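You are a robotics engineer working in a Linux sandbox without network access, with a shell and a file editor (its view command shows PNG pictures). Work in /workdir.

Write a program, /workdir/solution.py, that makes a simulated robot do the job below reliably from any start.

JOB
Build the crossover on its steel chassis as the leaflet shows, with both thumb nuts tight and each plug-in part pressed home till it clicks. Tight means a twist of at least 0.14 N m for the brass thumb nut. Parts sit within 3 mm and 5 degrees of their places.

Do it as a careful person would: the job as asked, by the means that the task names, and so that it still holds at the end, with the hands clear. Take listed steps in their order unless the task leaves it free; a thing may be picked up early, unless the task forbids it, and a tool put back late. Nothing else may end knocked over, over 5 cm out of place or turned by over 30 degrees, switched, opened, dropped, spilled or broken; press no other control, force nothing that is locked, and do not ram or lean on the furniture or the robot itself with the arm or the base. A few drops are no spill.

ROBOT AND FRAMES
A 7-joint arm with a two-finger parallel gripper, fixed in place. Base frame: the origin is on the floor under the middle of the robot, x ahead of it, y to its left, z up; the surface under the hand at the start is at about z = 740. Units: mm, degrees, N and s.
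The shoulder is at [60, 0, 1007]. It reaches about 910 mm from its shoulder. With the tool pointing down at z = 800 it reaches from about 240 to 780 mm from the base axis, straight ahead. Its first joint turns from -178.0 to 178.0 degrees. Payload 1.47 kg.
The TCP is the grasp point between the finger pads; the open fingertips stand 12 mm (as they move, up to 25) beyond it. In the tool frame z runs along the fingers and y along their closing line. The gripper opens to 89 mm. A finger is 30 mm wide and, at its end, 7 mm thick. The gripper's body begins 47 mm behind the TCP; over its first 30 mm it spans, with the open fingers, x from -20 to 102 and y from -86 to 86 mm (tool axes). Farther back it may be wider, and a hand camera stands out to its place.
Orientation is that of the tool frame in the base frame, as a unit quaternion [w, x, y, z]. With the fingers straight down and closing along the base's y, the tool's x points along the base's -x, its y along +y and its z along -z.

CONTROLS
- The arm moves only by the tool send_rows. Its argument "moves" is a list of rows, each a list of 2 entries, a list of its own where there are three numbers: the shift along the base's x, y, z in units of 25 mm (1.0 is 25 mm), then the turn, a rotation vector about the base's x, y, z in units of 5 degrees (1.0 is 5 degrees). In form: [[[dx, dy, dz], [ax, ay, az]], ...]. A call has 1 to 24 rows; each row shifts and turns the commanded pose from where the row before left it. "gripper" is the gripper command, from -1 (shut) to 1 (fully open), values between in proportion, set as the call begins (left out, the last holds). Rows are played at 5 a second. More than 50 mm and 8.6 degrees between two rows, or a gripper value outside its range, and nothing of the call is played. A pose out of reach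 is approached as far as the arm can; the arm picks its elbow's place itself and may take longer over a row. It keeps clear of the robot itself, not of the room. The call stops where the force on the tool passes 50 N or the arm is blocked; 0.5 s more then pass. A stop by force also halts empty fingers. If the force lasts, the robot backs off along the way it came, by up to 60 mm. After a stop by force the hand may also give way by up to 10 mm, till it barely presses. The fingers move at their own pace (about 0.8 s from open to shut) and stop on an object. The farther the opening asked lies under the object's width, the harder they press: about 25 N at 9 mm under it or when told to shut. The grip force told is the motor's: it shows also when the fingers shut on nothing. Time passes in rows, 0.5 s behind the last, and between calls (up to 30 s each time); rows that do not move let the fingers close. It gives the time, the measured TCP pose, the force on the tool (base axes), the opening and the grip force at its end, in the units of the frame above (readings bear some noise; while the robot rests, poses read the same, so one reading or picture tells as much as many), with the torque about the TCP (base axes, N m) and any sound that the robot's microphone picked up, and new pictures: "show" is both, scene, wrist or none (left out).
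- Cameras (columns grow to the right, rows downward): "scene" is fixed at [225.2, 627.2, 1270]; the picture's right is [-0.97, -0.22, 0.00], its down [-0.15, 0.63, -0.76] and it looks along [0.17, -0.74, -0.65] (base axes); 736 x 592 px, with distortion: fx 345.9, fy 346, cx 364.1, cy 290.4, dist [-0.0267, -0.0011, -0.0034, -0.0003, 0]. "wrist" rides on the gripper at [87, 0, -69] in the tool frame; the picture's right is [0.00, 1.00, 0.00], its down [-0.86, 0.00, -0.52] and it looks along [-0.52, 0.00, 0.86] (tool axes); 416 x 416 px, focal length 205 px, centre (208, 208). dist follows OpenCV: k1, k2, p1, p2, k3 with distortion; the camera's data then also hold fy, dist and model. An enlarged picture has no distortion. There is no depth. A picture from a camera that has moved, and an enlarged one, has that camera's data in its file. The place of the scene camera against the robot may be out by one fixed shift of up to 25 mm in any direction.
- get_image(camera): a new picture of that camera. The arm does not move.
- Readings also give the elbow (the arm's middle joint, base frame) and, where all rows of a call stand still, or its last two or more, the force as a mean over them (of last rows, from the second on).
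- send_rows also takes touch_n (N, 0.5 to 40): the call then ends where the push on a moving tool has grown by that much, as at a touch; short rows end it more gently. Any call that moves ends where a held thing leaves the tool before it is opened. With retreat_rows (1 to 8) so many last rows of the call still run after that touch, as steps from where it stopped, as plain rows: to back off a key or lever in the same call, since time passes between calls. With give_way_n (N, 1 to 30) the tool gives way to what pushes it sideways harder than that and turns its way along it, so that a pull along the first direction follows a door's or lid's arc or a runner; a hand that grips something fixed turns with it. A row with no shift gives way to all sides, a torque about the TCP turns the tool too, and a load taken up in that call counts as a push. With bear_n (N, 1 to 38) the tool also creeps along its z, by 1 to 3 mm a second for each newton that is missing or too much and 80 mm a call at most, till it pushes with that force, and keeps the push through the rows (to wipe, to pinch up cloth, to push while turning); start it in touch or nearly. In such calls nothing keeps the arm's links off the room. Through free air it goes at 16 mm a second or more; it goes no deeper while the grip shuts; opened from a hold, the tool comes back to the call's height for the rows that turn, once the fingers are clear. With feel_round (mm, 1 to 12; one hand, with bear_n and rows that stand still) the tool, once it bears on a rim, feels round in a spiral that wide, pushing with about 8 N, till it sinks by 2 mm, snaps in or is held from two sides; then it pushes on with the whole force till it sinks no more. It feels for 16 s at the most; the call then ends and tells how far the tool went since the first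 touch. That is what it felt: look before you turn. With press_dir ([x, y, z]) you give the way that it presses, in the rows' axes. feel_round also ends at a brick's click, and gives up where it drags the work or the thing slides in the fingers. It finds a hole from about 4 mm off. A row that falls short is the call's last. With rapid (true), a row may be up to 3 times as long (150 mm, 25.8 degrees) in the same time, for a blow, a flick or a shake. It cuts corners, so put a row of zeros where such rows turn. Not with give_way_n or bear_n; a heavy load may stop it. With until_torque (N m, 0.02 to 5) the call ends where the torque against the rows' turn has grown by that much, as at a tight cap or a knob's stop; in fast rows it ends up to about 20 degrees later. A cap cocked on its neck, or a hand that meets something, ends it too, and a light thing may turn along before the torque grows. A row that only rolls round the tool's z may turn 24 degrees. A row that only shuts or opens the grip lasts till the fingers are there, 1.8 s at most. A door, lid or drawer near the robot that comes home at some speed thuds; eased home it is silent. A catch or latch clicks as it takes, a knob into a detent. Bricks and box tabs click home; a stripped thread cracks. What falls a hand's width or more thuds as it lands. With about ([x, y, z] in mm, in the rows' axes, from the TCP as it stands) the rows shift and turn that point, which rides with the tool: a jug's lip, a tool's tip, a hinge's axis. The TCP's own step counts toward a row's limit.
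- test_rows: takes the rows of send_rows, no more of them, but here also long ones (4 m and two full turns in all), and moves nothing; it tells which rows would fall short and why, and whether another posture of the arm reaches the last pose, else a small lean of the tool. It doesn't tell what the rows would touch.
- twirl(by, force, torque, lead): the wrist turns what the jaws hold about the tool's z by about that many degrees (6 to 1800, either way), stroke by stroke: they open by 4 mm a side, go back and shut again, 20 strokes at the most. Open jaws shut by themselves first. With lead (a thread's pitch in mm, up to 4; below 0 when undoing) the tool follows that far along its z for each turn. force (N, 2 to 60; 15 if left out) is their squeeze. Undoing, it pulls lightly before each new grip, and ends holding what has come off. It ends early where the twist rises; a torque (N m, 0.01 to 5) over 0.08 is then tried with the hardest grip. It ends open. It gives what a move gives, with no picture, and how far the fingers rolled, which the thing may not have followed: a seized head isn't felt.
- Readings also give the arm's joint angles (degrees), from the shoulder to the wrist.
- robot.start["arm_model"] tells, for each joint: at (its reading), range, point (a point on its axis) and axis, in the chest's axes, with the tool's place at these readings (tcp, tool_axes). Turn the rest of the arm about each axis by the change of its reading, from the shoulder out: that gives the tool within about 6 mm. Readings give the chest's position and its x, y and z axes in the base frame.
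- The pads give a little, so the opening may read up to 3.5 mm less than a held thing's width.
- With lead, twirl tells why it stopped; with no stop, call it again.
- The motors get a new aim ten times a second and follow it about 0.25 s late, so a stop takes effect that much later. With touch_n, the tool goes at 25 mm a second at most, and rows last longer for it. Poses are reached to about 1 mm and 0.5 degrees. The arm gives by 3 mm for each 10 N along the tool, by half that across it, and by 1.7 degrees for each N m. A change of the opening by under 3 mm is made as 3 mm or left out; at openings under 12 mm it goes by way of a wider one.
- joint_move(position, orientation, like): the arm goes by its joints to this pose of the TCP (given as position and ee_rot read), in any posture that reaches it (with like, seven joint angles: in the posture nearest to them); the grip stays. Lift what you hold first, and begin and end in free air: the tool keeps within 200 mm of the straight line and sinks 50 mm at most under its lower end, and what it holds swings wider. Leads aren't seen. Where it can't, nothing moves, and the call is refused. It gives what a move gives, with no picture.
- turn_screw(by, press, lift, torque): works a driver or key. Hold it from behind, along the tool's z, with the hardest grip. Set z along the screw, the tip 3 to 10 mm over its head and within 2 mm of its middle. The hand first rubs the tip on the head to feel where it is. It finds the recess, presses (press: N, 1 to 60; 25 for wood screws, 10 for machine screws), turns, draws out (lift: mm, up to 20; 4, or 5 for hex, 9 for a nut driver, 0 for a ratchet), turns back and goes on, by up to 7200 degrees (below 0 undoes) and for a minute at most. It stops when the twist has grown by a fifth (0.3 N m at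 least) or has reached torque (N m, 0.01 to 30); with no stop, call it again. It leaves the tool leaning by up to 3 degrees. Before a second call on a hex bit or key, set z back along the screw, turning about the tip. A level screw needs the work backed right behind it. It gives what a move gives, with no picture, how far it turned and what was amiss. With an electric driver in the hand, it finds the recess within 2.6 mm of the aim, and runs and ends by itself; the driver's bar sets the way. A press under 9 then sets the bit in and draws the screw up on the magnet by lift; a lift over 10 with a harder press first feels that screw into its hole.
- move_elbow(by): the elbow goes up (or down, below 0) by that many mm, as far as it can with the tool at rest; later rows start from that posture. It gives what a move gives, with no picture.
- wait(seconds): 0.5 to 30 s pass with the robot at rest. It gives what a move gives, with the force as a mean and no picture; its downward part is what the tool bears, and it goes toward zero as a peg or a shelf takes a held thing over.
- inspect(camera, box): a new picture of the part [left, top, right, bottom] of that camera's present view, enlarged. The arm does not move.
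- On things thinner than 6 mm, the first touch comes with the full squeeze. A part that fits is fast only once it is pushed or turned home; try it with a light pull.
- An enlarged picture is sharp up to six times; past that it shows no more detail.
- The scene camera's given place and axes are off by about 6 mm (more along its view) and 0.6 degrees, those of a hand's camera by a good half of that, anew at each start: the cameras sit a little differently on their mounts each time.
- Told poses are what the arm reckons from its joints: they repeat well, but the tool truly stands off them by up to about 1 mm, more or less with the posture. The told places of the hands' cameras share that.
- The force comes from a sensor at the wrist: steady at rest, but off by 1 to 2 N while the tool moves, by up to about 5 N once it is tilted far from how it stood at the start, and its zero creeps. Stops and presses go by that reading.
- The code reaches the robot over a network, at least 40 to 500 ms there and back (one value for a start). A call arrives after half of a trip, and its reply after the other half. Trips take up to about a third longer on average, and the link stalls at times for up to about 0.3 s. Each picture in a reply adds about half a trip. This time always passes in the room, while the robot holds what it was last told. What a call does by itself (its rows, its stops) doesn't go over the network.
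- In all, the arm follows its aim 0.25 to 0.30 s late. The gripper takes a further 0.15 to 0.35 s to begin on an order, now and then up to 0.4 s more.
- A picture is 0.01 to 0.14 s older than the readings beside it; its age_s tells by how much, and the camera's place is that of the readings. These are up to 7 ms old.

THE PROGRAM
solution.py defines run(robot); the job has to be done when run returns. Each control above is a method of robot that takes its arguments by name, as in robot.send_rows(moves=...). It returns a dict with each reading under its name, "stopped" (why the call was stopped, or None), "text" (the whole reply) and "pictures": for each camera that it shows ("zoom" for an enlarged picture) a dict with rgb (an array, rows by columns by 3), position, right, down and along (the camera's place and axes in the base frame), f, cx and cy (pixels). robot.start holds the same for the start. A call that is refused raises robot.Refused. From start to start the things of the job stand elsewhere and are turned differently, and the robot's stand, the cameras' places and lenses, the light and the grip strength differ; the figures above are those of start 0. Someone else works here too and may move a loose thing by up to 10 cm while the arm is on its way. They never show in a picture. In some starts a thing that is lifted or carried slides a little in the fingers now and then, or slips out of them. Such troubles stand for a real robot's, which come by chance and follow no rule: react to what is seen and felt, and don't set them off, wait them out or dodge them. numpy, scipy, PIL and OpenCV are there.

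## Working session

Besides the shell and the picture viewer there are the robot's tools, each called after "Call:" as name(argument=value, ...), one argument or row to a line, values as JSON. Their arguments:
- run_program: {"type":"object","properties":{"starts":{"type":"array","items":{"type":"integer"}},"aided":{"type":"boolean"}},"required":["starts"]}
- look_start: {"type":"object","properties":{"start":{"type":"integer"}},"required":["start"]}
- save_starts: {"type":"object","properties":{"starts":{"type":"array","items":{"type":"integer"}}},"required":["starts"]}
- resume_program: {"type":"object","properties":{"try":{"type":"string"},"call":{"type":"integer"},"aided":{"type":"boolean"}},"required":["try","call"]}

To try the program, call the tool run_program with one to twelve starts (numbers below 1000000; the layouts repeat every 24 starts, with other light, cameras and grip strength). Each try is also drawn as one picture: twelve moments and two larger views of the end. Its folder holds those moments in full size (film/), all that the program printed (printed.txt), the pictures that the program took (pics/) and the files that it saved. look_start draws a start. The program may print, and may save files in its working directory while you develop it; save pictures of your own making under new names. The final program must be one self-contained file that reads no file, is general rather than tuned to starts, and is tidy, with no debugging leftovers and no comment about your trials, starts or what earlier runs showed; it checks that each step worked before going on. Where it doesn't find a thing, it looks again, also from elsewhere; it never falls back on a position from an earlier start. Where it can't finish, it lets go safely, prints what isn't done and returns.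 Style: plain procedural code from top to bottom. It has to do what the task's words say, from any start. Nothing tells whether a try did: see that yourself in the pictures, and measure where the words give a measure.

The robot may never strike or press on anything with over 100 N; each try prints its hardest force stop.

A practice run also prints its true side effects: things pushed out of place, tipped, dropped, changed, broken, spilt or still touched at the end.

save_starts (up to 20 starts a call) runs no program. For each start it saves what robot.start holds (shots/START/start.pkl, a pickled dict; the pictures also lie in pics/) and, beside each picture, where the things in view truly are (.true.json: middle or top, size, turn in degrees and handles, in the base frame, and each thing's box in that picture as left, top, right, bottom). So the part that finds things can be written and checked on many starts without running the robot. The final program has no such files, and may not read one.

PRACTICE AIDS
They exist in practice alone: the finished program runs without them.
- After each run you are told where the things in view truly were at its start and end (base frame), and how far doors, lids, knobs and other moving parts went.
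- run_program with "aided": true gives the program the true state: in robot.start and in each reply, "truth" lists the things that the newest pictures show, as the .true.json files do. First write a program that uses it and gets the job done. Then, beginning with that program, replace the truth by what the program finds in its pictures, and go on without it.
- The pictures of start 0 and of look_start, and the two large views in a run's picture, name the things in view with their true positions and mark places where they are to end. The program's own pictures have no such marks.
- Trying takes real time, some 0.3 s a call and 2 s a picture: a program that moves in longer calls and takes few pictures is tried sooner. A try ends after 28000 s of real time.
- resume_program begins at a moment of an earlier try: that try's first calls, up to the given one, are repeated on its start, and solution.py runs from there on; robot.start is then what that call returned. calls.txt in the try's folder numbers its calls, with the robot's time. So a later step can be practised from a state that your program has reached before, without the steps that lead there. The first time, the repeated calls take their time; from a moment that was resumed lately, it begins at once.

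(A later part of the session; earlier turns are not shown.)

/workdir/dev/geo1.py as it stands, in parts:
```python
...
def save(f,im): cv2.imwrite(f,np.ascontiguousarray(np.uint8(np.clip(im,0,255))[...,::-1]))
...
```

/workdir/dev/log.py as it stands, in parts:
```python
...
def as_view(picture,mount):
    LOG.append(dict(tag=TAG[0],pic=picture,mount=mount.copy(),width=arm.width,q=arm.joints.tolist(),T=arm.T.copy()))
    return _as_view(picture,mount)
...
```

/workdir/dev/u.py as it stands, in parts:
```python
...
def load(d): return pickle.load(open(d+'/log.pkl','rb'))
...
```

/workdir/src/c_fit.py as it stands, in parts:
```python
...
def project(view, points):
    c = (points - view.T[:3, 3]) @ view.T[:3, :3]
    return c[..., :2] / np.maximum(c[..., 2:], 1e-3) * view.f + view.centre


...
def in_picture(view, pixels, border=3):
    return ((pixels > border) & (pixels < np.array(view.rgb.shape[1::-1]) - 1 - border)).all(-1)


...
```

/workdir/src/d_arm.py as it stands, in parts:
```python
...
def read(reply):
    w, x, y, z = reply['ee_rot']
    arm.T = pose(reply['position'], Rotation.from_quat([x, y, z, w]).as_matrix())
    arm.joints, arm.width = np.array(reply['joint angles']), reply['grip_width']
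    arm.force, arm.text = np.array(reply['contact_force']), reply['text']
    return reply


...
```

View /workdir/start0/pics/000_scene.png

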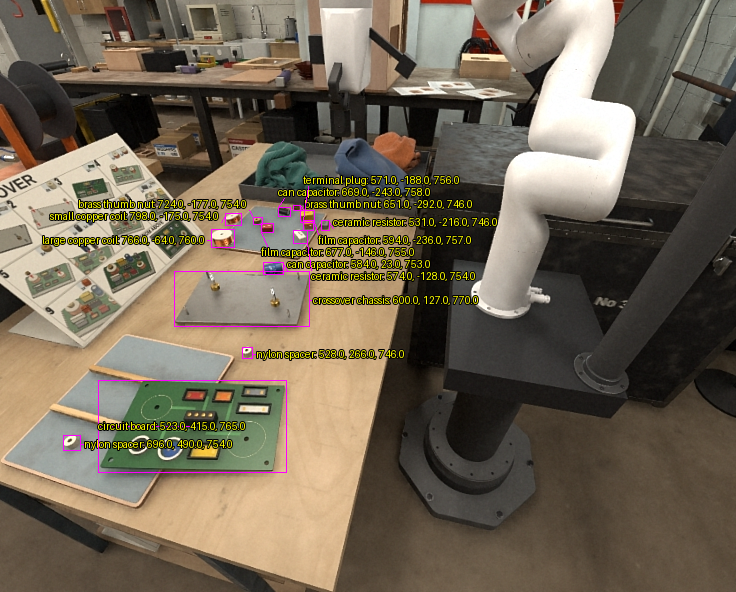

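Call:
run_program(
  starts=[1,2,3,5,6,7,8,10,11,13,18,19],
  aided=true,
)

```text
start 1: the program ran to its end; ended at 139 s after 83 calls; force stops 0; side effects: none; picture: runs/010_start1/film.png
truly, at the start (base frame, mm): crossover chassis middle [715.0, 170.0, 770.0], turned -90.0 degrees; nylon spacer middle [508.0, 558.0, 746.0], turned 96.0 degrees; nylon spacer middle [624.0, 321.0, 746.0], turned -64.0 degrees; circuit board middle [565.0, 402.0, 768.0], turned -172.0 degrees; large copper coil middle [820.0, -10.0, 760.0], turned 50.0 degrees; small copper coil middle [719.0, -3.0, 757.0], turned -80.0 degrees; brass thumb nut middle [786.0, -183.0, 754.0], turned 85.0 degrees; brass thumb nut middle [691.0, -240.0, 748.0], turned 4.0 degrees; can capacitor middle [762.0, -259.0, 753.0], turned -100.0 degrees; can capacitor middle [582.0, -144.0, 754.0], turned -149.0 degrees; film capacitor middle [728.0, -97.0, 757.0], turned 144.0 degrees; film capacitor middle [677.0, -101.0, 755.0], turned -74.0 degrees; ceramic resistor middle [576.0, -59.0, 751.0], turned -27.0 degrees; ceramic resistor middle [733.0, -192.0, 754.0], turned -18.0 degrees; terminal plug middle [670.0, -171.0, 756.0], turned 90.0 degrees; circuit board rest middle [715.0, 460.0, 750.0], turned -90.0 degrees
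truly, at the end (base frame, mm): crossover chassis middle [715.0, 170.0, 770.0], turned -90.0 degrees; nylon spacer middle [508.0, 558.0, 746.0], turned 96.0 degrees; nylon spacer middle [624.0, 321.0, 746.0], turned -64.0 degrees; circuit board middle [565.0, 402.0, 768.0], turned -172.0 degrees; large copper coil middle [820.0, -10.0, 760.0], turned 50.0 degrees; small copper coil middle [719.0, -3.0, 757.0], turned -80.0 degrees; brass thumb nut middle [786.0, -183.0, 754.0], turned 85.0 degrees; brass thumb nut middle [691.0, -240.0, 748.0], turned 4.0 degrees; can capacitor middle [762.0, -259.0, 753.0], turned -100.0 degrees; can capacitor middle [582.0, -144.0, 754.0], turned -149.0 degrees; film capacitor middle [728.0, -97.0, 757.0], turned 144.0 degrees; film capacitor middle [677.0, -101.0, 755.0], turned -74.0 degrees; ceramic resistor middle [576.0, -59.0, 751.0], turned -27.0 degrees; ceramic resistor middle [733.0, -192.0, 754.0], turned -18.0 degrees; terminal plug middle [624.0, -100.0, 756.0], turned 87.0 degrees; circuit board rest middle [715.0, 460.0, 750.0], turned -90.0 degrees
32.6 [] [ 36.2  51.3  20.6  68.  -10.4  53.4 -33.6]

start 2: the program ran to its end; ended at 133 s after 89 calls; force stops 0; side effects: none; picture: runs/010_start2/film.png
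truly, at the start (base frame, mm): crossover chassis middle [617.0, 18.0, 770.0], turned 87.0 degrees; nylon spacer middle [500.0, 254.0, 746.0], turned 76.0 degrees; nylon spacer middle [485.0, 391.0, 746.0], turned -169.0 degrees; nylon spacer middle [606.0, 170.0, 746.0], turned 76.0 degrees; circuit board middle [620.0, 294.0, 772.0], turned 164.0 degrees; large copper coil middle [754.0, -198.0, 760.0], turned -93.0 degrees; small copper coil middle [750.0, -278.0, 757.0], turned -93.0 degrees; brass thumb nut middle [785.0, -365.0, 754.0], turned 65.0 degrees; brass thumb nut middle [701.0, -355.0, 754.0], turned -93.0 degrees; can capacitor middle [682.0, -161.0, 761.0], turned 27.0 degrees; can capacitor middle [681.0, -249.0, 764.0], turned -93.0 degrees; film capacitor middle [644.0, -283.0, 757.0], turned -9.0 degrees; film capacitor middle [528.0, -349.0, 747.0], turned -70.0 degrees; ceramic resistor middle [620.0, -214.0, 754.0], turned -149.0 degrees; ceramic resistor middle [657.0, -352.0, 754.0], turned -163.0 degrees; terminal plug middle [542.0, -233.0, 748.0], turned 113.0 degrees
truly, at the end (base frame, mm): crossover chassis middle [617.0, 18.0, 770.0], turned 87.0 degrees; nylon spacer middle [500.0, 254.0, 746.0], turned 76.0 degrees; nylon spacer middle [485.0, 391.0, 746.0], turned -169.0 degrees; nylon spacer middle [606.0, 170.0, 746.0], turned 76.0 degrees; circuit board middle [620.0, 294.0, 772.0], turned 164.0 degrees; large copper coil middle [754.0, -198.0, 760.0], turned -93.0 degrees; small copper coil middle [750.0, -278.0, 757.0], turned -93.0 degrees; brass thumb nut middle [785.0, -365.0, 754.0], turned 65.0 degrees; brass thumb nut middle [701.0, -355.0, 754.0], turned -93.0 degrees; can capacitor middle [682.0, -161.0,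 761.0], turned 27.0 degrees; can capacitor middle [681.0, -249.0, 764.0], turned -93.0 degrees; film capacitor middle [644.0, -283.0, 757.0], turned -9.0 degrees; film capacitor middle [528.0, -349.0, 747.0], turned -70.0 degrees; ceramic resistor middle [620.0, -214.0, 754.0], turned -149.0 degrees; ceramic resistor middle [657.0, -352.0, 754.0], turned -163.0 degrees; terminal plug middle [542.0, -233.0, 748.0], turned 113.0 degrees
29.2 [] [ 33.8  29.2  10.3 100.1  -6.7  51.4  40.3]

start 3: the program ran to its end; ended at 132 s after 88 calls; force stops 0; side effects: none; picture: runs/010_start3/film.png
truly, at the start (base frame, mm): crossover chassis middle [615.0, 236.0, 770.0], turned 90.0 degrees; nylon spacer middle [496.0, 468.0, 746.0], turned 179.0 degrees; nylon spacer middle [399.0, 557.0, 746.0], turned -55.0 degrees; circuit board middle [641.0, 516.0, 772.0], turned 67.0 degrees; large copper coil middle [763.0, 8.0, 760.0], turned 175.0 degrees; small copper coil middle [794.0, -75.0, 755.0], turned -28.0 degrees; brass thumb nut middle [762.0, -187.0, 750.0], turned -178.0 degrees; brass thumb nut middle [555.0, -179.0, 754.0], turned 132.0 degrees; can capacitor middle [696.0, 79.0, 757.0], turned 51.0 degrees; can capacitor middle [564.0, -10.0, 758.0], turned -48.0 degrees; film capacitor middle [631.0, -19.0, 757.0], turned -83.0 degrees; film capacitor middle [625.0, -145.0, 760.0], turned -90.0 degrees; ceramic resistor middle [541.0, -75.0, 754.0], turned 172.0 degrees; ceramic resistor middle [612.0, -83.0, 754.0], turned 100.0 degrees; terminal plug middle [525.0, -130.0, 748.0], turned -113.0 degrees; blue shorts middle [453.0, -343.0, 830.0], its own corners (two of the hem, then the upper outer ends) [[473.0, -299.0, 807.0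], [324.0, -316.0, 765.0], [343.0, -412.0, 773.0], [486.0, -419.0, 764.0]], the middle of its top edge [385.0, -355.0, 780.0], 18% lying open
truly, at the end (base frame, mm): crossover chassis middle [615.0, 236.0, 770.0], turned 90.0 degrees; nylon spacer middle [496.0, 468.0, 746.0], turned 179.0 degrees; nylon spacer middle [399.0, 557.0, 746.0], turned -55.0 degrees; circuit board middle [641.0, 516.0, 772.0], turned 67.0 degrees; large copper coil middle [763.0, 8.0, 760.0], turned 175.0 degrees; small copper coil middle [794.0, -75.0, 755.0], turned -28.0 degrees; brass thumb nut middle [762.0, -187.0, 750.0], turned -178.0 degrees; brass thumb nut middle [555.0, -179.0, 754.0], turned 132.0 degrees; can capacitor middle [696.0, 79.0, 757.0], turned 51.0 degrees; can capacitor middle [564.0, -10.0, 758.0], turned -48.0 degrees; film capacitor middle [631.0, -19.0, 757.0], turned -83.0 degrees; film capacitor middle [625.0, -145.0, 760.0], turned -90.0 degrees; ceramic resistor middle [541.0, -75.0, 754.0], turned 172.0 degrees; ceramic resistor middle [612.0, -83.0, 754.0], turned 100.0 degrees; terminal plug middle [525.0, -130.0, 748.0], turned -113.0 degrees; circuit board rest middle [665.0, 510.0, 750.0], turned -90.0 degrees
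30.5 [] [52.7 43.8  8.6 75.9 -6.8 60.8 39.4]

start 5: the program ran to its end; ended at 143 s after 90 calls; force stops 0; side effects: none; picture: runs/010_start5/film.png
truly, at the start (base frame, mm): crossover chassis middle [572.0, 132.0, 770.0], turned -154.0 degrees; nylon spacer middle [547.0, 454.0, 754.0], turned 26.0 degrees; nylon spacer middle [580.0, 529.0, 754.0], turned 121.0 degrees; nylon spacer middle [596.0, 298.0, 754.0], turned 53.0 degrees; nylon spacer middle [561.0, 366.0, 754.0], turned -105.0 degrees; circuit board middle [735.0, 418.0, 772.0], turned 1.0 degrees; large copper coil middle [761.0, -50.0, 760.0], turned 27.0 degrees; small copper coil middle [796.0, -169.0, 755.0], turned 30.0 degrees; brass thumb nut middle [724.0, -276.0, 754.0], turned 57.0 degrees; brass thumb nut middle [628.0, -288.0, 750.0], turned 173.0 degrees; can capacitor middle [677.0, -57.0, 761.0], turned -75.0 degrees; can capacitor middle [669.0, -217.0, 758.0], turned 45.0 degrees; film capacitor middle [527.0, -162.0, 753.0], turned 40.0 degrees; film capacitor middle [623.0, -221.0, 755.0], turned 1.0 degrees; ceramic resistor middle [529.0, -109.0, 751.0], turned -43.0 degrees; ceramic resistor middle [564.0, -213.0, 754.0], turned -144.0 degrees
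truly, at the end (base frame, mm): crossover chassis middle [572.0, 132.0, 770.0], turned -154.0 degrees; nylon spacer middle [547.0, 454.0, 754.0], turned 26.0 degrees; nylon spacer middle [580.0, 529.0, 754.0], turned 121.0 degrees; nylon spacer middle [596.0, 298.0, 754.0], turned 53.0 degrees; nylon spacer middle [561.0, 366.0, 754.0], turned -105.0 degrees; circuit board middle [735.0, 418.0, 772.0], turned 1.0 degrees; large copper coil middle [761.0, -50.0, 760.0], turned 27.0 degrees; small copper coil middle [796.0, -169.0, 755.0], turned 30.0 degrees; brass thumb nut middle [724.0, -276.0, 754.0], turned 57.0 degrees; can capacitor middle [677.0, -57.0, 761.0], turned -75.0 degrees; can capacitor middle [669.0, -217.0, 758.0], turned 45.0 degrees; film capacitor middle [623.0, -221.0, 755.0], turned 1.0 degrees; terminal plug middle [624.0, -182.0, 756.0], turned 67.0 degrees; circuit board rest middle [665.0, 410.0, 750.0], turned -90.0 degrees
31.7 [] [51.3 57.8 -7.3 53.7 -1.5 59.4 38.8]

start 6: the program ran to its end; ended at 123 s after 84 calls; force stops 0; side effects: none; picture: runs/010_start6/film.png
truly, at the start (base frame, mm): crossover chassis middle [681.0, 219.0, 770.0], turned -92.0 degrees; nylon spacer middle [564.0, 327.0, 746.0], turned 53.0 degrees; circuit board middle [513.0, 496.0, 768.0], turned -130.0 degrees; large copper coil middle [740.0, 15.0, 760.0], turned -90.0 degrees; small copper coil middle [716.0, -52.0, 757.0], turned -31.0 degrees; brass thumb nut middle [775.0, -151.0, 754.0], turned -58.0 degrees; brass thumb nut middle [708.0, -114.0, 754.0], turned 65.0 degrees; can capacitor middle [670.0, 20.0, 768.0], turned -90.0 degrees; can capacitor middle [629.0, 4.0, 758.0], turned -13.0 degrees; film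 capacitor middle [641.0, -56.0, 757.0], turned -103.0 degrees; film capacitor middle [560.0, -4.0, 755.0], turned 130.0 degrees; ceramic resistor middle [595.0, -137.0, 754.0], turned 86.0 degrees; ceramic resistor middle [529.0, -78.0, 749.0], turned 88.0 degrees; terminal plug middle [530.0, -133.0, 748.0], turned -150.0 degrees; component board middle [665.0, -60.0, 744.0], turned -90.0 degrees; blue shorts middle [453.0, -343.0, 830.0], its own corners (two of the hem, then the upper outer ends) [[473.0, -299.0, 807.0], [324.0, -316.0, 765.0], [343.0, -412.0, 773.0], [486.0, -419.0, 764.0]], the middle of its top edge [385.0, -355.0, 780.0], 18% lying open
truly, at the end (base frame, mm): crossover chassis middle [681.0, 219.0, 770.0], turned -92.0 degrees; nylon spacer middle [564.0, 327.0, 746.0], turned 53.0 degrees; circuit board middle [513.0, 496.0, 768.0], turned -130.0 degrees; large copper coil middle [740.0, 15.0, 760.0], turned -90.0 degrees; small copper coil middle [716.0, -52.0, 757.0], turned -31.0 degrees; brass thumb nut middle [775.0, -151.0, 754.0], turned -58.0 degrees; brass thumb nut middle [708.0, -114.0, 754.0], turned 65.0 degrees; can capacitor middle [670.0, 20.0, 768.0], turned -90.0 degrees; can capacitor middle [629.0, 4.0, 758.0], turned -13.0 degrees; film capacitor middle [641.0, -56.0, 757.0], turned -103.0 degrees; film capacitor middle [560.0, -4.0, 755.0], turned 130.0 degrees; ceramic resistor middle [595.0, -137.0, 754.0], turned 86.0 degrees; ceramic resistor middle [529.0, -78.0, 749.0], turned 88.0 degrees; terminal plug middle [530.0, -133.0, 748.0], turned -150.0 degrees; circuit board rest middle [665.0, 510.0, 750.0], turned -90.0 degrees; crossover leaflet middle [945.0, 209.0, 873.0], turned -90.0 degrees
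28.4 [] [ 27.7  50.   20.6  70.3 -10.3  52.3 -33.2]

start 7: the program ran to its end; ended at 143 s after 94 calls; force stops 0; side effects: none; picture: runs/010_start7/film.png
truly, at the start (base frame, mm): crossover chassis middle [719.0, 186.0, 770.0], turned -89.0 degrees; nylon spacer middle [578.0, 283.0, 746.0], turned 118.0 degrees; nylon spacer middle [598.0, 364.0, 754.0], turned -91.0 degrees; circuit board middle [630.0, 501.0, 772.0], turned 20.0 degrees; large copper coil middle [745.0, -186.0, 760.0], turned -11.0 degrees; small copper coil middle [679.0, 20.0, 755.0], turned -1.0 degrees; brass thumb nut middle [793.0, -2.0, 750.0], turned 93.0 degrees; brass thumb nut middle [663.0, -229.0, 754.0], turned -10.0 degrees; can capacitor middle [741.0, -8.0, 761.0], turned -60.0 degrees; can capacitor middle [625.0, -137.0, 758.0], turned 13.0 degrees; film capacitor middle [669.0, -115.0, 757.0], turned 26.0 degrees; film capacitor middle [585.0, -38.0, 755.0], turned -33.0 degrees; ceramic resistor middle [546.0, -146.0, 754.0], turned 71.0 degrees; ceramic resistor middle [681.0, -50.0, 754.0], turned 123.0 degrees; terminal plug middle [536.0, -86.0, 754.0], turned -43.0 degrees; component board middle [665.0, -110.0, 744.0], turned -90.0 degrees
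truly, at the end (base frame, mm): crossover chassis middle [719.0, 186.0, 770.0], turned -89.0 degrees; nylon spacer middle [569.0, 602.0, 746.0], turned -103.0 degrees; nylon spacer middle [578.0, 283.0, 746.0], turned 118.0 degrees; nylon spacer middle [598.0, 364.0, 754.0], turned -91.0 degrees; circuit board middle [630.0, 501.0, 772.0], turned 20.0 degrees; large copper coil middle [745.0, -186.0, 760.0], turned -11.0 degrees; small copper coil middle [679.0, 20.0, 755.0], turned -1.0 degrees; brass thumb nut middle [793.0, -2.0, 750.0], turned 93.0 degrees; brass thumb nut middle [663.0, -229.0, 754.0], turned -10.0 degrees; can capacitor middle [741.0, -8.0, 761.0], turned -60.0 degrees; can capacitor middle [625.0, -137.0, 758.0], turned 13.0 degrees; film capacitor middle [669.0, -115.0, 757.0], turned 26.0 degrees; film capacitor middle [585.0, -38.0, 755.0], turned -33.0 degrees; ceramic resistor middle [546.0, -146.0, 754.0], turned 71.0 degrees; ceramic resistor middle [681.0, -50.0, 754.0], turned 123.0 degrees; terminal plug middle [536.0, -86.0, 754.0], turned -43.0 degrees
29.7 [] [ 44.5  56.1   8.9  62.5 -11.2  37.9   5.5]

start 8: the program ran to its end; ended at 113 s after 89 calls; force stops 0; side effects: none; picture: runs/010_start8/film.png
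truly, at the start (base frame, mm): crossover chassis middle [737.0, 174.0, 770.0], turned -87.0 degrees; nylon spacer middle [541.0, 483.0, 746.0], turned 146.0 degrees; nylon spacer middle [582.0, 354.0, 746.0], turned 163.0 degrees; nylon spacer middle [612.0, 269.0, 746.0], turned -90.0 degrees; circuit board middle [668.0, 512.0, 772.0], turned -165.0 degrees; large copper coil middle [709.0, -22.0, 760.0], turned 12.0 degrees; small copper coil middle [762.0, -127.0, 757.0], turned -143.0 degrees; brass thumb nut middle [849.0, -215.0, 751.0], turned -94.0 degrees; brass thumb nut middle [550.0, -241.0, 746.0], turned -115.0 degrees; can capacitor middle [776.0, 27.0, 757.0], turned 52.0 degrees; can capacitor middle [656.0, -130.0, 758.0], turned 7.0 degrees; film capacitor middle [658.0, -90.0, 757.0], turned 153.0 degrees; film capacitor middle [596.0, -146.0, 755.0], turned -92.0 degrees; ceramic resistor middle [717.0, -202.0, 754.0], turned -74.0 degrees; ceramic resistor middle [574.0, -46.0, 746.0], turned -73.0 degrees; terminal plug middle [612.0, -193.0, 756.0], turned 83.0 degrees
truly, at the end (base frame, mm): crossover chassis middle [737.0, 174.0, 770.0], turned -87.0 degrees; nylon spacer middle [541.0, 483.0, 746.0], turned 146.0 degrees; nylon spacer middle [582.0, 354.0, 746.0], turned 163.0 degrees; nylon spacer middle [612.0, 269.0, 746.0], turned -90.0 degrees; circuit board middle [668.0, 512.0, 772.0], turned -165.0 degrees; brass thumb nut middle [550.0, -241.0, 746.0], turned -115.0 degrees; can capacitor middle [776.0, 27.0, 757.0], turned 52.0 degrees; can capacitor middle [656.0, -130.0, 758.0], turned 7.0 degrees; film capacitor middle [658.0, -90.0, 757.0], turned 153.0 degrees; film capacitor middle [596.0, -146.0, 755.0], turned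 -92.0 degrees; ceramic resistor middle [574.0, -46.0, 746.0], turned -73.0 degrees; terminal plug middle [612.0, -193.0, 756.0], turned 83.0 degrees; circuit board rest middle [715.0, 460.0, 750.0], turned -90.0 degrees
24.7 [] [43.6 51.2  2.5 62.6 -2.  66.3 36.7]

start 10: the program ran to its end; ended at 91 s after 76 calls; force stops 0; side effects: none; picture: runs/010_start10/film.png
truly, at the start (base frame, mm): crossover chassis middle [601.0, 74.0, 770.0], turned -4.0 degrees; circuit board middle [594.0, 346.0, 772.0], turned -66.0 degrees; large copper coil middle [765.0, -123.0, 760.0], turned -7.0 degrees; small copper coil middle [744.0, -211.0, 757.0], turned -88.0 degrees; brass thumb nut middle [769.0, -321.0, 754.0], turned 126.0 degrees; brass thumb nut middle [605.0, -342.0, 748.0], turned -77.0 degrees; can capacitor middle [664.0, -33.0, 753.0], turned -74.0 degrees; can capacitor middle [627.0, -152.0, 758.0], turned -91.0 degrees; film capacitor middle [525.0, -202.0, 749.0], turned 75.0 degrees; film capacitor middle [632.0, -296.0, 760.0], turned -88.0 degrees; ceramic resistor middle [666.0, -147.0, 754.0], turned -87.0 degrees; ceramic resistor middle [582.0, -190.0, 754.0], turned -52.0 degrees; terminal plug middle [563.0, -258.0, 756.0], turned -133.0 degrees; blue shorts middle [453.0, -493.0, 830.0], its own corners (two of the hem, then the upper outer ends) [[473.0, -449.0, 807.0], [324.0, -466.0, 765.0], [343.0, -562.0, 773.0], [486.0, -569.0, 764.0]], the middle of its top edge [385.0, -505.0, 780.0], 18% lying open; beige shorts middle [450.0, -483.0, 770.0], its own corners (two of the hem, then the upper outer ends) [[459.0, -438.0, 745.0], [328.0, -448.0, 745.0], [330.0, -552.0, 749.0], [479.0, -577.0, 746.0]],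 the middle of its top edge [373.0, -504.0, 745.0], 18% lying open; component board middle [669.0, -209.0, 744.0], turned -88.0 degrees
truly, at the end (base frame, mm): crossover chassis middle [601.0, 74.0, 770.0], turned -4.0 degrees; circuit board middle [594.0, 346.0, 772.0], turned -66.0 degrees; large copper coil middle [765.0, -123.0, 760.0], turned -7.0 degrees; small copper coil middle [744.0, -211.0, 757.0], turned -88.0 degrees; brass thumb nut middle [605.0, -342.0, 748.0], turned -77.0 degrees; can capacitor middle [664.0, -33.0, 753.0], turned -74.0 degrees; can capacitor middle [627.0, -152.0, 758.0], turned -91.0 degrees; film capacitor middle [525.0, -202.0, 749.0], turned 75.0 degrees; film capacitor middle [632.0, -296.0, 760.0], turned -88.0 degrees; ceramic resistor middle [666.0, -147.0, 754.0], turned -87.0 degrees; ceramic resistor middle [582.0, -190.0, 754.0], turned -52.0 degrees; terminal plug middle [563.0, -258.0, 756.0], turned -133.0 degrees; component board middle [669.0, -209.0, 744.0], turned -88.0 degrees; crossover leaflet middle [904.0, 164.0, 873.0], turned -90.0 degrees; circuit board rest middle [665.0, 360.0, 750.0], turned -90.0 degrees
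24.3 [] [  5.3  34.4 -10.5  91.9   7.2  54.5  30.9]

start 11: the program ran to its end; ended at 138 s after 85 calls; force stops 0; side effects: none; picture: runs/010_start11/film.png
truly, at the start (base frame, mm): crossover chassis middle [685.0, 162.0, 770.0], turned -85.0 degrees; nylon spacer middle [648.0, 582.0, 754.0], turned -58.0 degrees; nylon spacer middle [533.0, 350.0, 746.0], turned -165.0 degrees; circuit board middle [554.0, 435.0, 770.0], turned 144.0 degrees; large copper coil middle [740.0, -35.0, 760.0], turned -90.0 degrees; small copper coil middle [790.0, -129.0, 756.0], turned 19.0 degrees; brass thumb nut middle [727.0, -242.0, 751.0], turned -175.0 degrees; brass thumb nut middle [671.0, -213.0, 754.0], turned -56.0 degrees; can capacitor middle [670.0, -30.0, 768.0], turned -90.0 degrees; can capacitor middle [527.0, -90.0, 750.0], turned -130.0 degrees; film capacitor middle [590.0, -152.0, 757.0], turned 6.0 degrees; film capacitor middle [535.0, -174.0, 752.0], turned 167.0 degrees; ceramic resistor middle [615.0, -197.0, 754.0], turned 166.0 degrees; ceramic resistor middle [660.0, -76.0, 754.0], turned 125.0 degrees; terminal plug middle [539.0, -40.0, 755.0], turned 41.0 degrees; blue shorts middle [453.0, -393.0, 830.0], its own corners (two of the hem, then the upper outer ends) [[473.0, -349.0, 807.0], [324.0, -366.0, 765.0], [343.0, -462.0, 773.0], [486.0, -469.0, 764.0]], the middle of its top edge [385.0, -405.0, 780.0], 18% lying open
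truly, at the end (base frame, mm): crossover chassis middle [685.0, 162.0, 770.0], turned -85.0 degrees; nylon spacer middle [648.0, 582.0, 754.0], turned -58.0 degrees; nylon spacer middle [533.0, 350.0, 746.0], turned -165.0 degrees; circuit board middle [554.0, 435.0, 770.0], turned 144.0 degrees; circuit board rest middle [665.0, 460.0, 750.0], turned -90.0 degrees
32.5 [] [47.5 59.2 -4.3 63.   7.5 22.3 -4.4]

start 13: the program ran to its end; ended at 125 s after 88 calls; force stops 0; side effects: none; picture: runs/010_start13/film.png
truly, at the start (base frame, mm): crossover chassis middle [588.0, 121.0, 770.0], turned 172.0 degrees; nylon spacer middle [508.0, 441.0, 746.0], turned -100.0 degrees; nylon spacer middle [434.0, 400.0, 746.0], turned -66.0 degrees; nylon spacer middle [550.0, 243.0, 746.0], turned 19.0 degrees; nylon spacer middle [524.0, 325.0, 746.0], turned 174.0 degrees; circuit board middle [669.0, 444.0, 772.0], turned -10.0 degrees; large copper coil middle [740.0, -85.0, 760.0], turned -90.0 degrees; small copper coil middle [775.0, -179.0, 757.0], turned 14.0 degrees; brass thumb nut middle [795.0, -126.0, 748.0], turned 21.0 degrees; brass thumb nut middle [463.0, -291.0, 746.0], turned -85.0 degrees; can capacitor middle [693.0, 5.0, 753.0], turned -124.0 degrees; can capacitor middle [690.0, -110.0, 758.0], turned -29.0 degrees; film capacitor middle [527.0, -109.0, 749.0], turned -78.0 degrees; film capacitor middle [653.0, -235.0, 755.0], turned -108.0 degrees; ceramic resistor middle [665.0, -177.0, 754.0], turned 70.0 degrees; ceramic resistor middle [574.0, -137.0, 754.0], turned 158.0 degrees
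truly, at the end (base frame, mm): crossover chassis middle [588.0, 121.0, 770.0], turned 172.0 degrees; nylon spacer middle [508.0, 441.0, 746.0], turned -100.0 degrees; nylon spacer middle [434.0, 400.0, 746.0], turned -66.0 degrees; nylon spacer middle [550.0, 243.0, 746.0], turned 19.0 degrees; nylon spacer middle [524.0, 325.0, 746.0], turned 174.0 degrees; circuit board middle [669.0, 444.0, 772.0], turned -10.0 degrees; large copper coil middle [740.0, -85.0, 760.0], turned -90.0 degrees; small copper coil middle [775.0, -179.0, 757.0], turned 14.0 degrees; brass thumb nut middle [795.0, -126.0, 748.0], turned 21.0 degrees; can capacitor middle [693.0, 5.0, 753.0], turned -124.0 degrees; can capacitor middle [690.0, -110.0, 758.0], turned -29.0 degrees; film capacitor middle [527.0, -109.0, 749.0], turned -78.0 degrees; film capacitor middle [653.0, -235.0, 755.0], turned -108.0 degrees; ceramic resistor middle [665.0, -177.0, 754.0], turned 70.0 degrees; ceramic resistor middle [574.0, -137.0, 754.0], turned 158.0 degrees; terminal plug middle [530.0, -226.0, 752.0], turned -13.0 degrees
28.4 [] [44.7 38.4 -0.2 84.5  0.3 57.1 35.6]

start 18: the program ran to its end; ended at 101 s after 84 calls; force stops 0; side effects: none; picture: runs/010_start18/film.png
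truly, at the start (base frame, mm): crossover chassis middle [599.0, 219.0, 770.0], turned 166.0 degrees; nylon spacer middle [481.0, 636.0, 746.0], turned 99.0 degrees; nylon spacer middle [549.0, 414.0, 754.0], turned -40.0 degrees; circuit board middle [507.0, 476.0, 768.0], turned 32.0 degrees; large copper coil middle [760.0, 4.0, 760.0], turned 28.0 degrees; small copper coil middle [741.0, -90.0, 757.0], turned 91.0 degrees; brass thumb nut middle [757.0, -192.0, 751.0], turned 180.0 degrees; brass thumb nut middle [658.0, -197.0, 746.0], turned 21.0 degrees; can capacitor middle [692.0, 33.0, 761.0], turned 41.0 degrees; can capacitor middle [608.0, -122.0, 758.0], turned -28.0 degrees; film capacitor middle [660.0, -95.0, 762.0], turned -90.0 degrees; film capacitor middle [551.0, -81.0, 755.0], turned 81.0 degrees; ceramic resistor middle [612.0, -21.0, 754.0], turned 25.0 degrees; ceramic resistor middle [528.0, -26.0, 746.0], turned -113.0 degrees; terminal plug middle [551.0, -135.0, 756.0], turned 153.0 degrees; blue shorts middle [453.0, -343.0, 830.0], its own corners (two of the hem, then the upper outer ends) [[473.0, -299.0, 807.0], [324.0, -316.0, 765.0], [343.0, -412.0, 773.0], [486.0, -419.0, 764.0]], the middle of its top edge [385.0, -355.0, 780.0], 18% lying open
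truly, at the end (base frame, mm): crossover chassis middle [599.0, 219.0, 770.0], turned 166.0 degrees; nylon spacer middle [481.0, 636.0, 746.0], turned 99.0 degrees; circuit board middle [507.0, 476.0, 768.0], turned 32.0 degrees; circuit board rest middle [665.0, 510.0, 750.0], turned -90.0 degrees
23.7 [] [ 51.8  62.1  10.8  46.9 -11.   59.9   3.9]

start 19: the program ran to its end; ended at 143 s after 89 calls; force stops 0; side effects: none; picture: runs/010_start19/film.png
truly, at the start (base frame, mm): crossover chassis middle [762.0, 160.0, 770.0], turned 97.0 degrees; nylon spacer middle [530.0, 549.0, 746.0], turned 106.0 degrees; nylon spacer middle [517.0, 419.0, 746.0], turned -71.0 degrees; nylon spacer middle [694.0, 321.0, 749.0], turned -105.0 degrees; nylon spacer middle [592.0, 319.0, 746.0], turned -157.0 degrees; circuit board middle [656.0, 466.0, 769.0], turned 92.0 degrees; large copper coil middle [774.0, -45.0, 760.0], turned -96.0 degrees; small copper coil middle [841.0, -132.0, 756.0], turned 68.0 degrees; brass thumb nut middle [843.0, -220.0, 750.0], turned 52.0 degrees; brass thumb nut middle [688.0, -226.0, 754.0], turned 122.0 degrees; can capacitor middle [720.0, -30.0, 768.0], turned -90.0 degrees; can capacitor middle [517.0, -113.0, 750.0], turned 175.0 degrees; film capacitor middle [577.0, -172.0, 749.0], turned 87.0 degrees; film capacitor middle [697.0, -184.0, 755.0], turned -175.0 degrees; ceramic resistor middle [648.0, -59.0, 754.0], turned 51.0 degrees; ceramic resistor middle [706.0, -146.0, 754.0], turned 157.0 degrees
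truly, at the end (base frame, mm): crossover chassis middle [762.0, 160.0, 770.0], turned 97.0 degrees; nylon spacer middle [530.0, 549.0, 746.0], turned 106.0 degrees; nylon spacer middle [517.0, 419.0, 746.0], turned -71.0 degrees; nylon spacer middle [694.0, 321.0, 749.0], turned -105.0 degrees; nylon spacer middle [592.0, 319.0, 746.0], turned -157.0 degrees; circuit board middle [656.0, 466.0, 769.0], turned 92.0 degrees; large copper coil middle [774.0, -45.0, 760.0], turned -96.0 degrees; small copper coil middle [841.0, -132.0, 756.0], turned 68.0 degrees; brass thumb nut middle [843.0, -220.0, 750.0], turned 52.0 degrees; brass thumb nut middle [688.0, -226.0, 754.0], turned 122.0 degrees; can capacitor middle [720.0, -30.0, 768.0], turned -90.0 degrees; can capacitor middle [517.0, -113.0, 750.0], turned 175.0 degrees; film capacitor middle [577.0, -172.0, 749.0], turned 87.0 degrees; film capacitor middle [697.0, -184.0, 755.0], turned -175.0 degrees; ceramic resistor middle [648.0, -59.0, 754.0], turned 51.0 degrees; ceramic resistor middle [706.0, -146.0, 754.0], turned 157.0 degrees
30.9 [] [56.2 51.4 -7.6 65.  -1.7 54.2 39. ]
```

```bash
cd /workdir && du -sh runs && df -h /workdir | tail -1 && cat dev/u.py && ls runs/010_start1 && head -c 1500 runs/010_start1/calls.txt && python3 - <<'E'
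import pickle
L=pickle.load(open('/workdir/runs/010_start1/log.pkl','rb'))
print(len(L)); print(L[-1]['truth'][:4]); print(L[0]['pic'].keys(), L[0]['pic']['rgb'].shape, L[0]['pic']['f'])
E
```

```text
582M	runs
/dev/vda        252G  2.0G   80G   3% /
import numpy as np, cv2, pickle, glob, json
from scipy.spatial.transform import Rotation as Rot
def load(d): return pickle.load(open(d+'/log.pkl','rb'))
def project(pic,P):
    d=np.asarray(P,float)-pic['position']; z=d@pic['along']
    return np.stack([pic['cx']+pic['f']*(d@pic['right'])/z,pic['cy']+pic['f']*(d@pic['down'])/z],-1)
def ortho(pic,x0,x1,y0,y1,res,z):
    X,Y=np.meshgrid(np.arange(x1,x0,-res),np.arange(y1,y0,-res),indexing='ij')
    uv=project(pic,np.stack([X,Y,0*X+z],-1)).astype(np.float32)-0.5
    im=cv2.remap(pic['rgb'],uv[...,0],uv[...,1],cv2.INTER_CUBIC)
    ok=(uv>=0).all(-1)&(uv<=415).all(-1)
    return im,ok
def save(f,im): cv2.imwrite(f,np.ascontiguousarray(im[...,::-1]))
calls.txt
film
film.png
log.pkl
pics
printed.txt
solution.py
1 3.0 s joint_move
2 3.5 s inspect
3 6.0 s send_rows
4 6.5 s inspect
5 8.9 s send_rows
6 9.4 s inspect
7 11.7 s send_rows
8 12.1 s inspect
9 14.6 s send_rows
10 16.2 s move_elbow
11 16.7 s inspect
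12 19.0 s send_rows
13 19.4 s inspect
14 21.9 s send_rows
15 22.3 s inspect
16 24.8 s send_rows
17 25.2 s inspect
18 27.7 s send_rows
19 28.2 s inspect
20 30.4 s send_rows
21 30.9 s inspect
22 32.6 s wait
23 37.0 s send_rows
24 37.5 s inspect
25 41.2 s send_rows
26 41.7 s inspect
27 45.4 s send_rows
28 45.9 s inspect
29 49.6 s send_rows
30 51.1 s move_elbow
31 51.6 s inspect
32 57.7 s send_rows
33 58.1 s inspect
34 60.0 s send_rows
35 60.6 s inspect
36 63.1 s send_rows
37 63.5 s inspect
38 66.8 s send_rows
39 67.3 s inspect
40 70.6 s send_rows
41 71.0 s inspect
42 73.0 s send_rows
43 73.5 s inspect
44 75.7 s send_rows
45 76.2 s inspect
46 78.2 s send_rows
47 78.7 s inspect
48 81.8 s send_rows
49 82.2 s inspect
50 86.7 s send_rows
51 87.2 s inspect
52 90.9 s send_rows
53 91.3 s inspect
54 93.4 s send_rows
55 94.0 s inspect
56 96.8 s send_rows
57 97.3 s inspect
58 100.8 s send_rows
59 101.2 s inspect
60 103.8 s send_rows
61 104.3 s inspect
62 106.1 s send_rows
63 106.6 s inspect
64 109.1 s send_rows
65 109.5 s inspect
66 111.4 s send_rows
67 111.9 s inspect
68 115.0 s send_rows
69 115.4 s inspect
70 117.3 s send_rows
71 117.7 s inspect
72 120.2 s send_rows
73 120.7 s inspect
74 123.3 s send_rows
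75 123.8 s inspect
76 127.1 s send_rows
77 127.6 s inspect
78 131.1 s send_rows
79 131.6 s41
[{'name': 'crossover chassis', 'centre': [715.0, 170.0, 770.0], 'size': [250.0, 160.0, 59.0], 'yaw': -90.0, 'tilt': 0, 'foot_top_z': [740.0, 799.0]}, {'name': 'nylon spacer', 'centre': [508.0, 558.0, 746.0], 'size': [16.0, 16.0, 12.0], 'yaw': 96.0, 'tilt': 0, 'foot_top_z': [740.0, 752.0]}, {'name': 'nylon spacer', 'centre': [624.0, 321.0, 746.0], 'size': [16.0, 16.0, 12.0], 'yaw': -64.0, 'tilt': 0, 'foot_top_z': [740.0, 752.0]}, {'name': 'circuit board', 'centre': [565.0, 402.0, 768.0], 'size': [230.0, 140.0, 24.0], 'yaw': -172.0, 'tilt': 8, 'foot_top_z': [740.0, 795.0]}]
dict_keys(['position', 'right', 'down', 'along', 'f', 'cx', 'cy', 'age_s', 'rgb']) (416, 416, 3) 355.5
```

```bash
cd /workdir && cat > dev/m1.py <<'E'
exec(open('/workdir/dev/geo1.py').read())
def mosaic(views,z=745,res=1.0):
    xs,ys=np.meshgrid(np.arange(950,300,-res),np.arange(720,-480,-res),indexing='ij')
    P=np.stack([xs,ys,0*xs+z],-1)
    out=np.zeros(P.shape,np.float32); best=np.full(xs.shape,1e9)
    for v in views:
        uv=project(v,P); ok=in_picture(v,uv,1)
        d=np.linalg.norm(P-v.T[:3,3],axis=-1)
        im=cv2.remap(v.rgb,np.float32(uv),None,cv2.INTER_LINEAR)
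        t=ok&(d<best); out[t]=im[t]; best[t]=d[t]
    return out
if __name__=='__main__':
    ims=[]
    for s in sys.argv[1:]:
        L=load(f'/workdir/runs/010_start{s}')
        ims.append(mosaic([as_view(e['pic'],np.eye(4)) for e in L if e.get('tag')=='survey']))
    save('/tmp/m.png',np.vstack(ims))
E
python3 dev/m1.py 3 18
```

```text
(no output)
```

View /tmp/m.png

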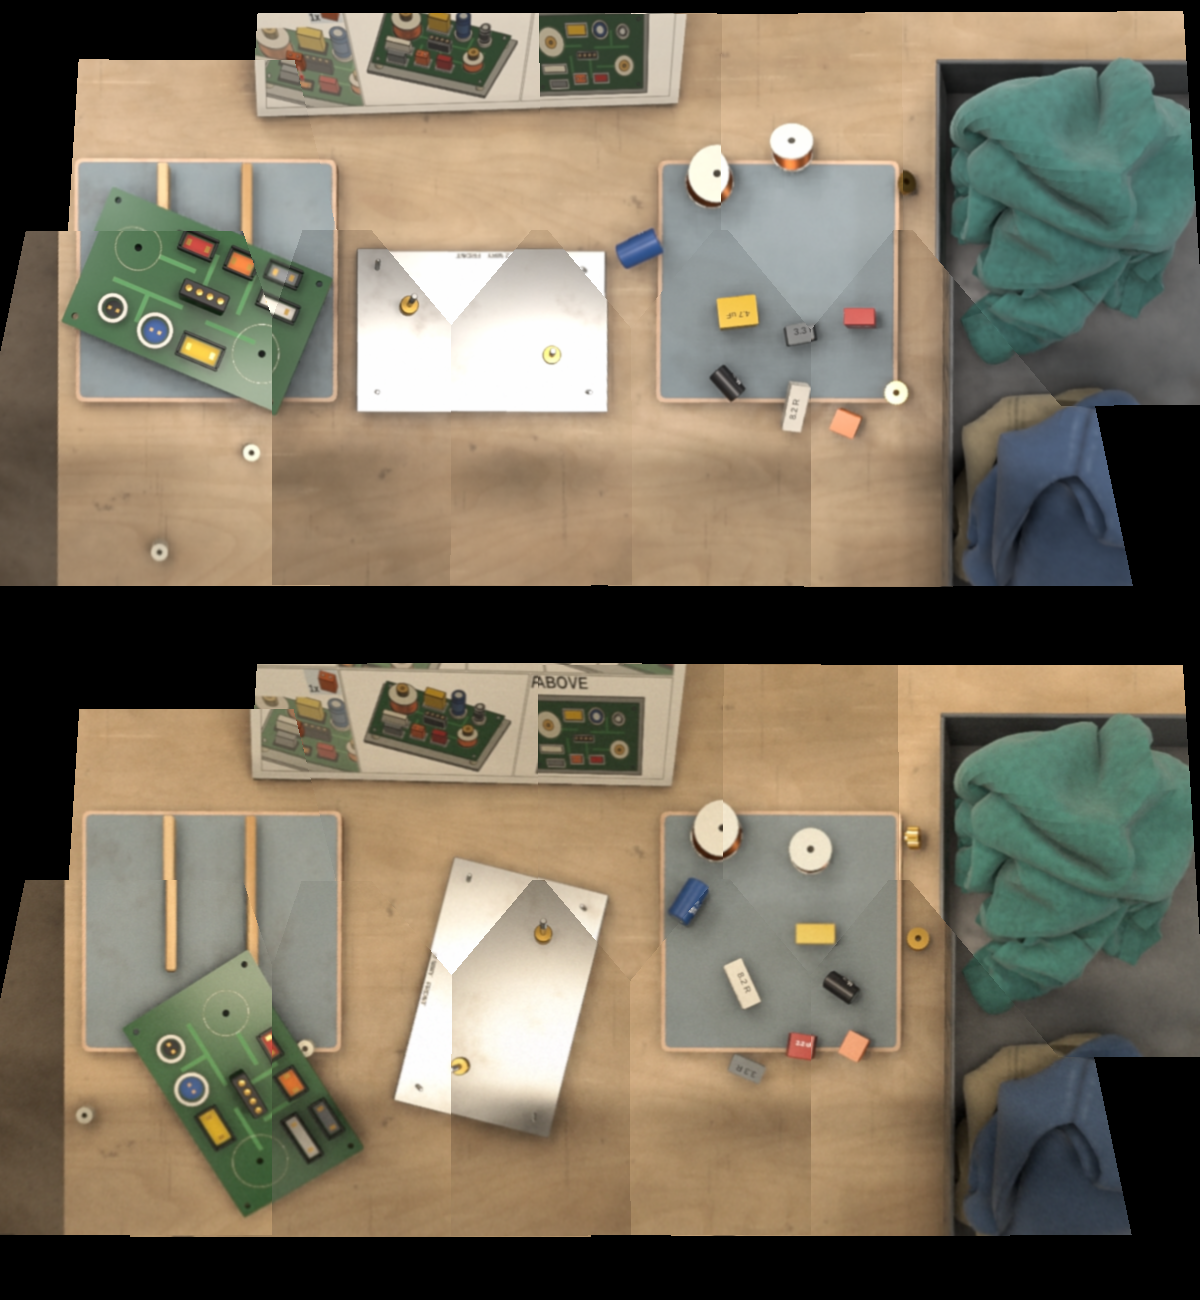

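```bash
cd /workdir && cat > dev/data.py <<'E'
exec(open('/workdir/dev/geo1.py').read())
def kind(t):
    n,s=t['name'],t['size']
    if 'spacer' in n: return 'spacer'
    if 'nut' in n: return 'nut'
    if 'large' in n: return 'large coil'
    if 'small' in n: return 'small coil'
    if n.startswith('can'): return 'blue can' if max(s)>36 else 'black can'
    if 'film' in n: return 'yellow capacitor' if max(s)>32 else 'red capacitor'
    if 'resistor' in n: return 'white resistor' if max(s)>40 else 'grey resistor'
    if 'plug' in n: return 'terminal plug'
    if 'chassis' in n: return 'chassis'
    if n=='circuit board': return 'board'
    return n
STARTS=[1,2,3,5,6,7,8,10,11,13,18,19]
def closeups(s):
    L=load(f'/workdir/runs/010_start{s}'); out=[]
    for e in L:
        if isinstance(e.get('tag'),dict):
            if out and out[-1][0]==e['tag']: out[-1][1].append(e)
            else: out.append((e['tag'],[e]))
    return out
E
cat > dev/m2.py <<'E'
exec(open('/workdir/dev/data.py').read())
want=sys.argv[1].split(','); N=int(sys.argv[2]); k=int(sys.argv[3]); ims=[]
for w in want:
  for s in STARTS:
    for t,es in closeups(s):
        if kind(t)==w:
            for e in es[:k] if k>0 else es[k:]:
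                v=as_view(e['pic'],np.eye(4)); c=project(v,np.array(t['centre'])); d=np.linalg.norm(v.T[:3,3]-t['centre'])
                h=(max(t['size'])/2+12)*v.f/d
                im=cv2.resize(cv2.getRectSubPix(e['pic']['rgb'],(int(2*h),int(2*h)),tuple(c)),(N,N),interpolation=cv2.INTER_AREA)
                cv2.putText(im,f"{s} t{t['tilt']}",(2,10),0,0.35,(255,0,255),1); ims.append(im)
W=1440//N
while len(ims)%W: ims.append(0*ims[0])
save('/tmp/m.png',np.vstack([np.hstack(ims[i:i+W]) for i in range(0,len(ims),W)]))
E
python3 dev/m2.py nut,spacer 120 2
```

```text
(no output)
```

View /tmp/m.png

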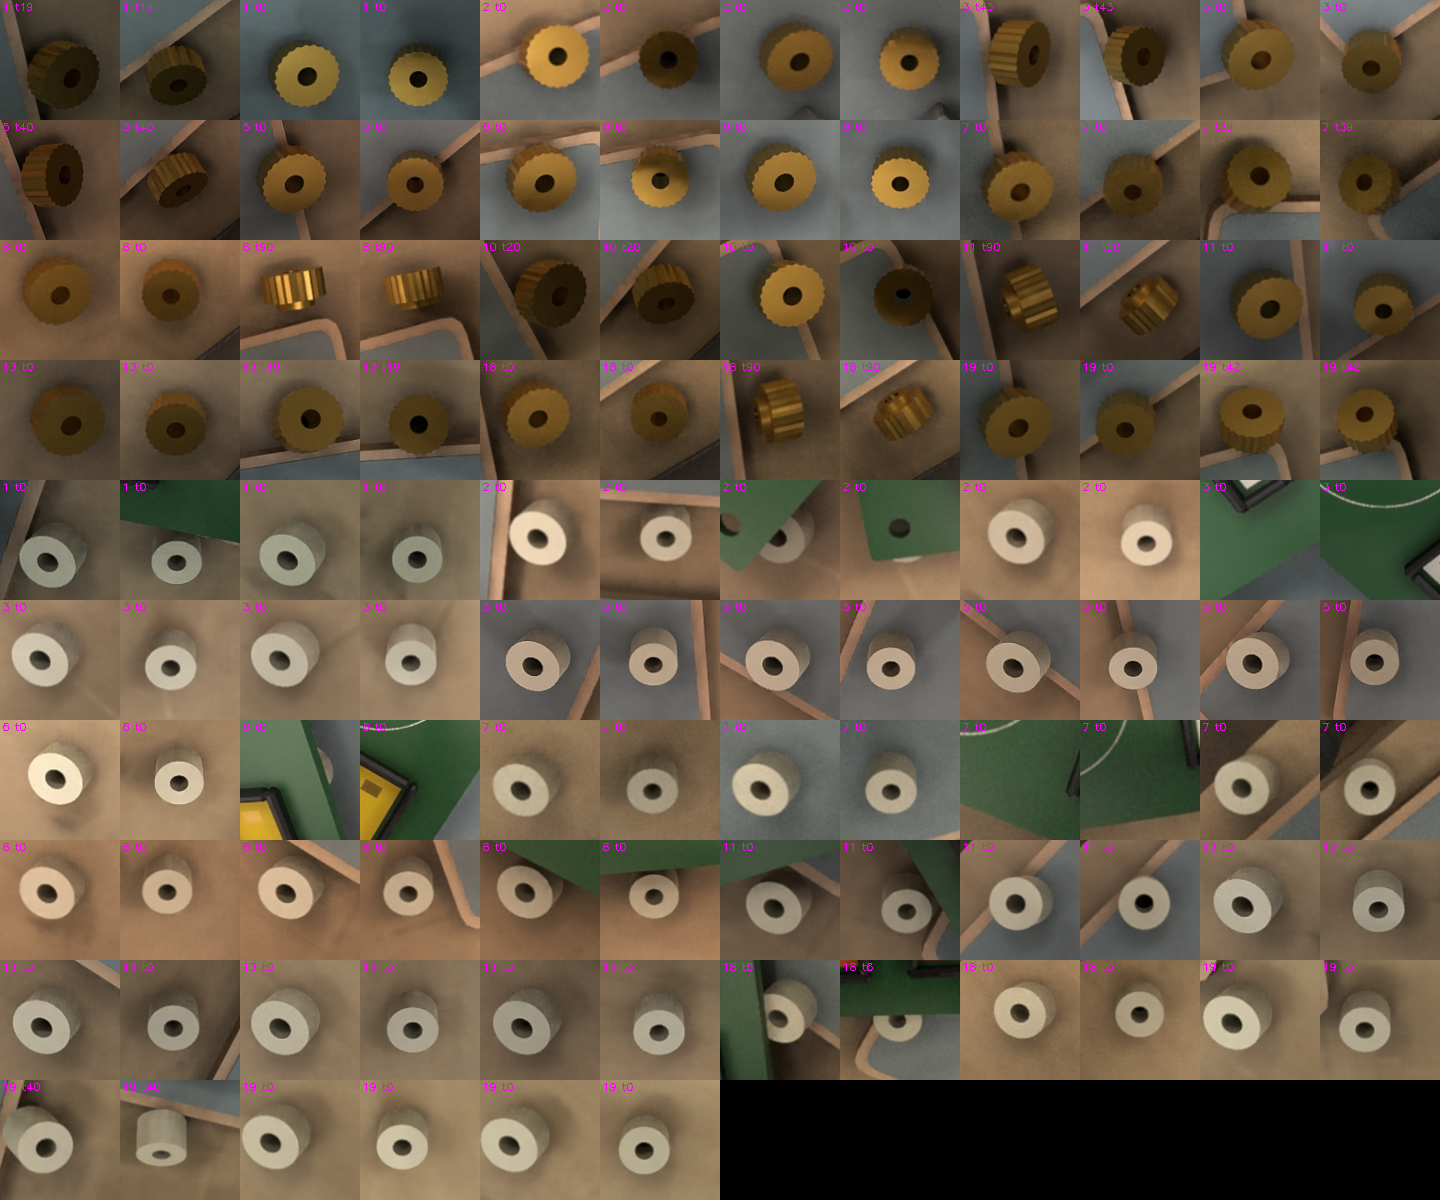

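```bash
cd /workdir && python3 dev/m2.py "blue can,black can,yellow capacitor,red capacitor,white resistor,grey resistor,terminal plug,large coil,small coil" 120 1
```

```text
(no output)
```

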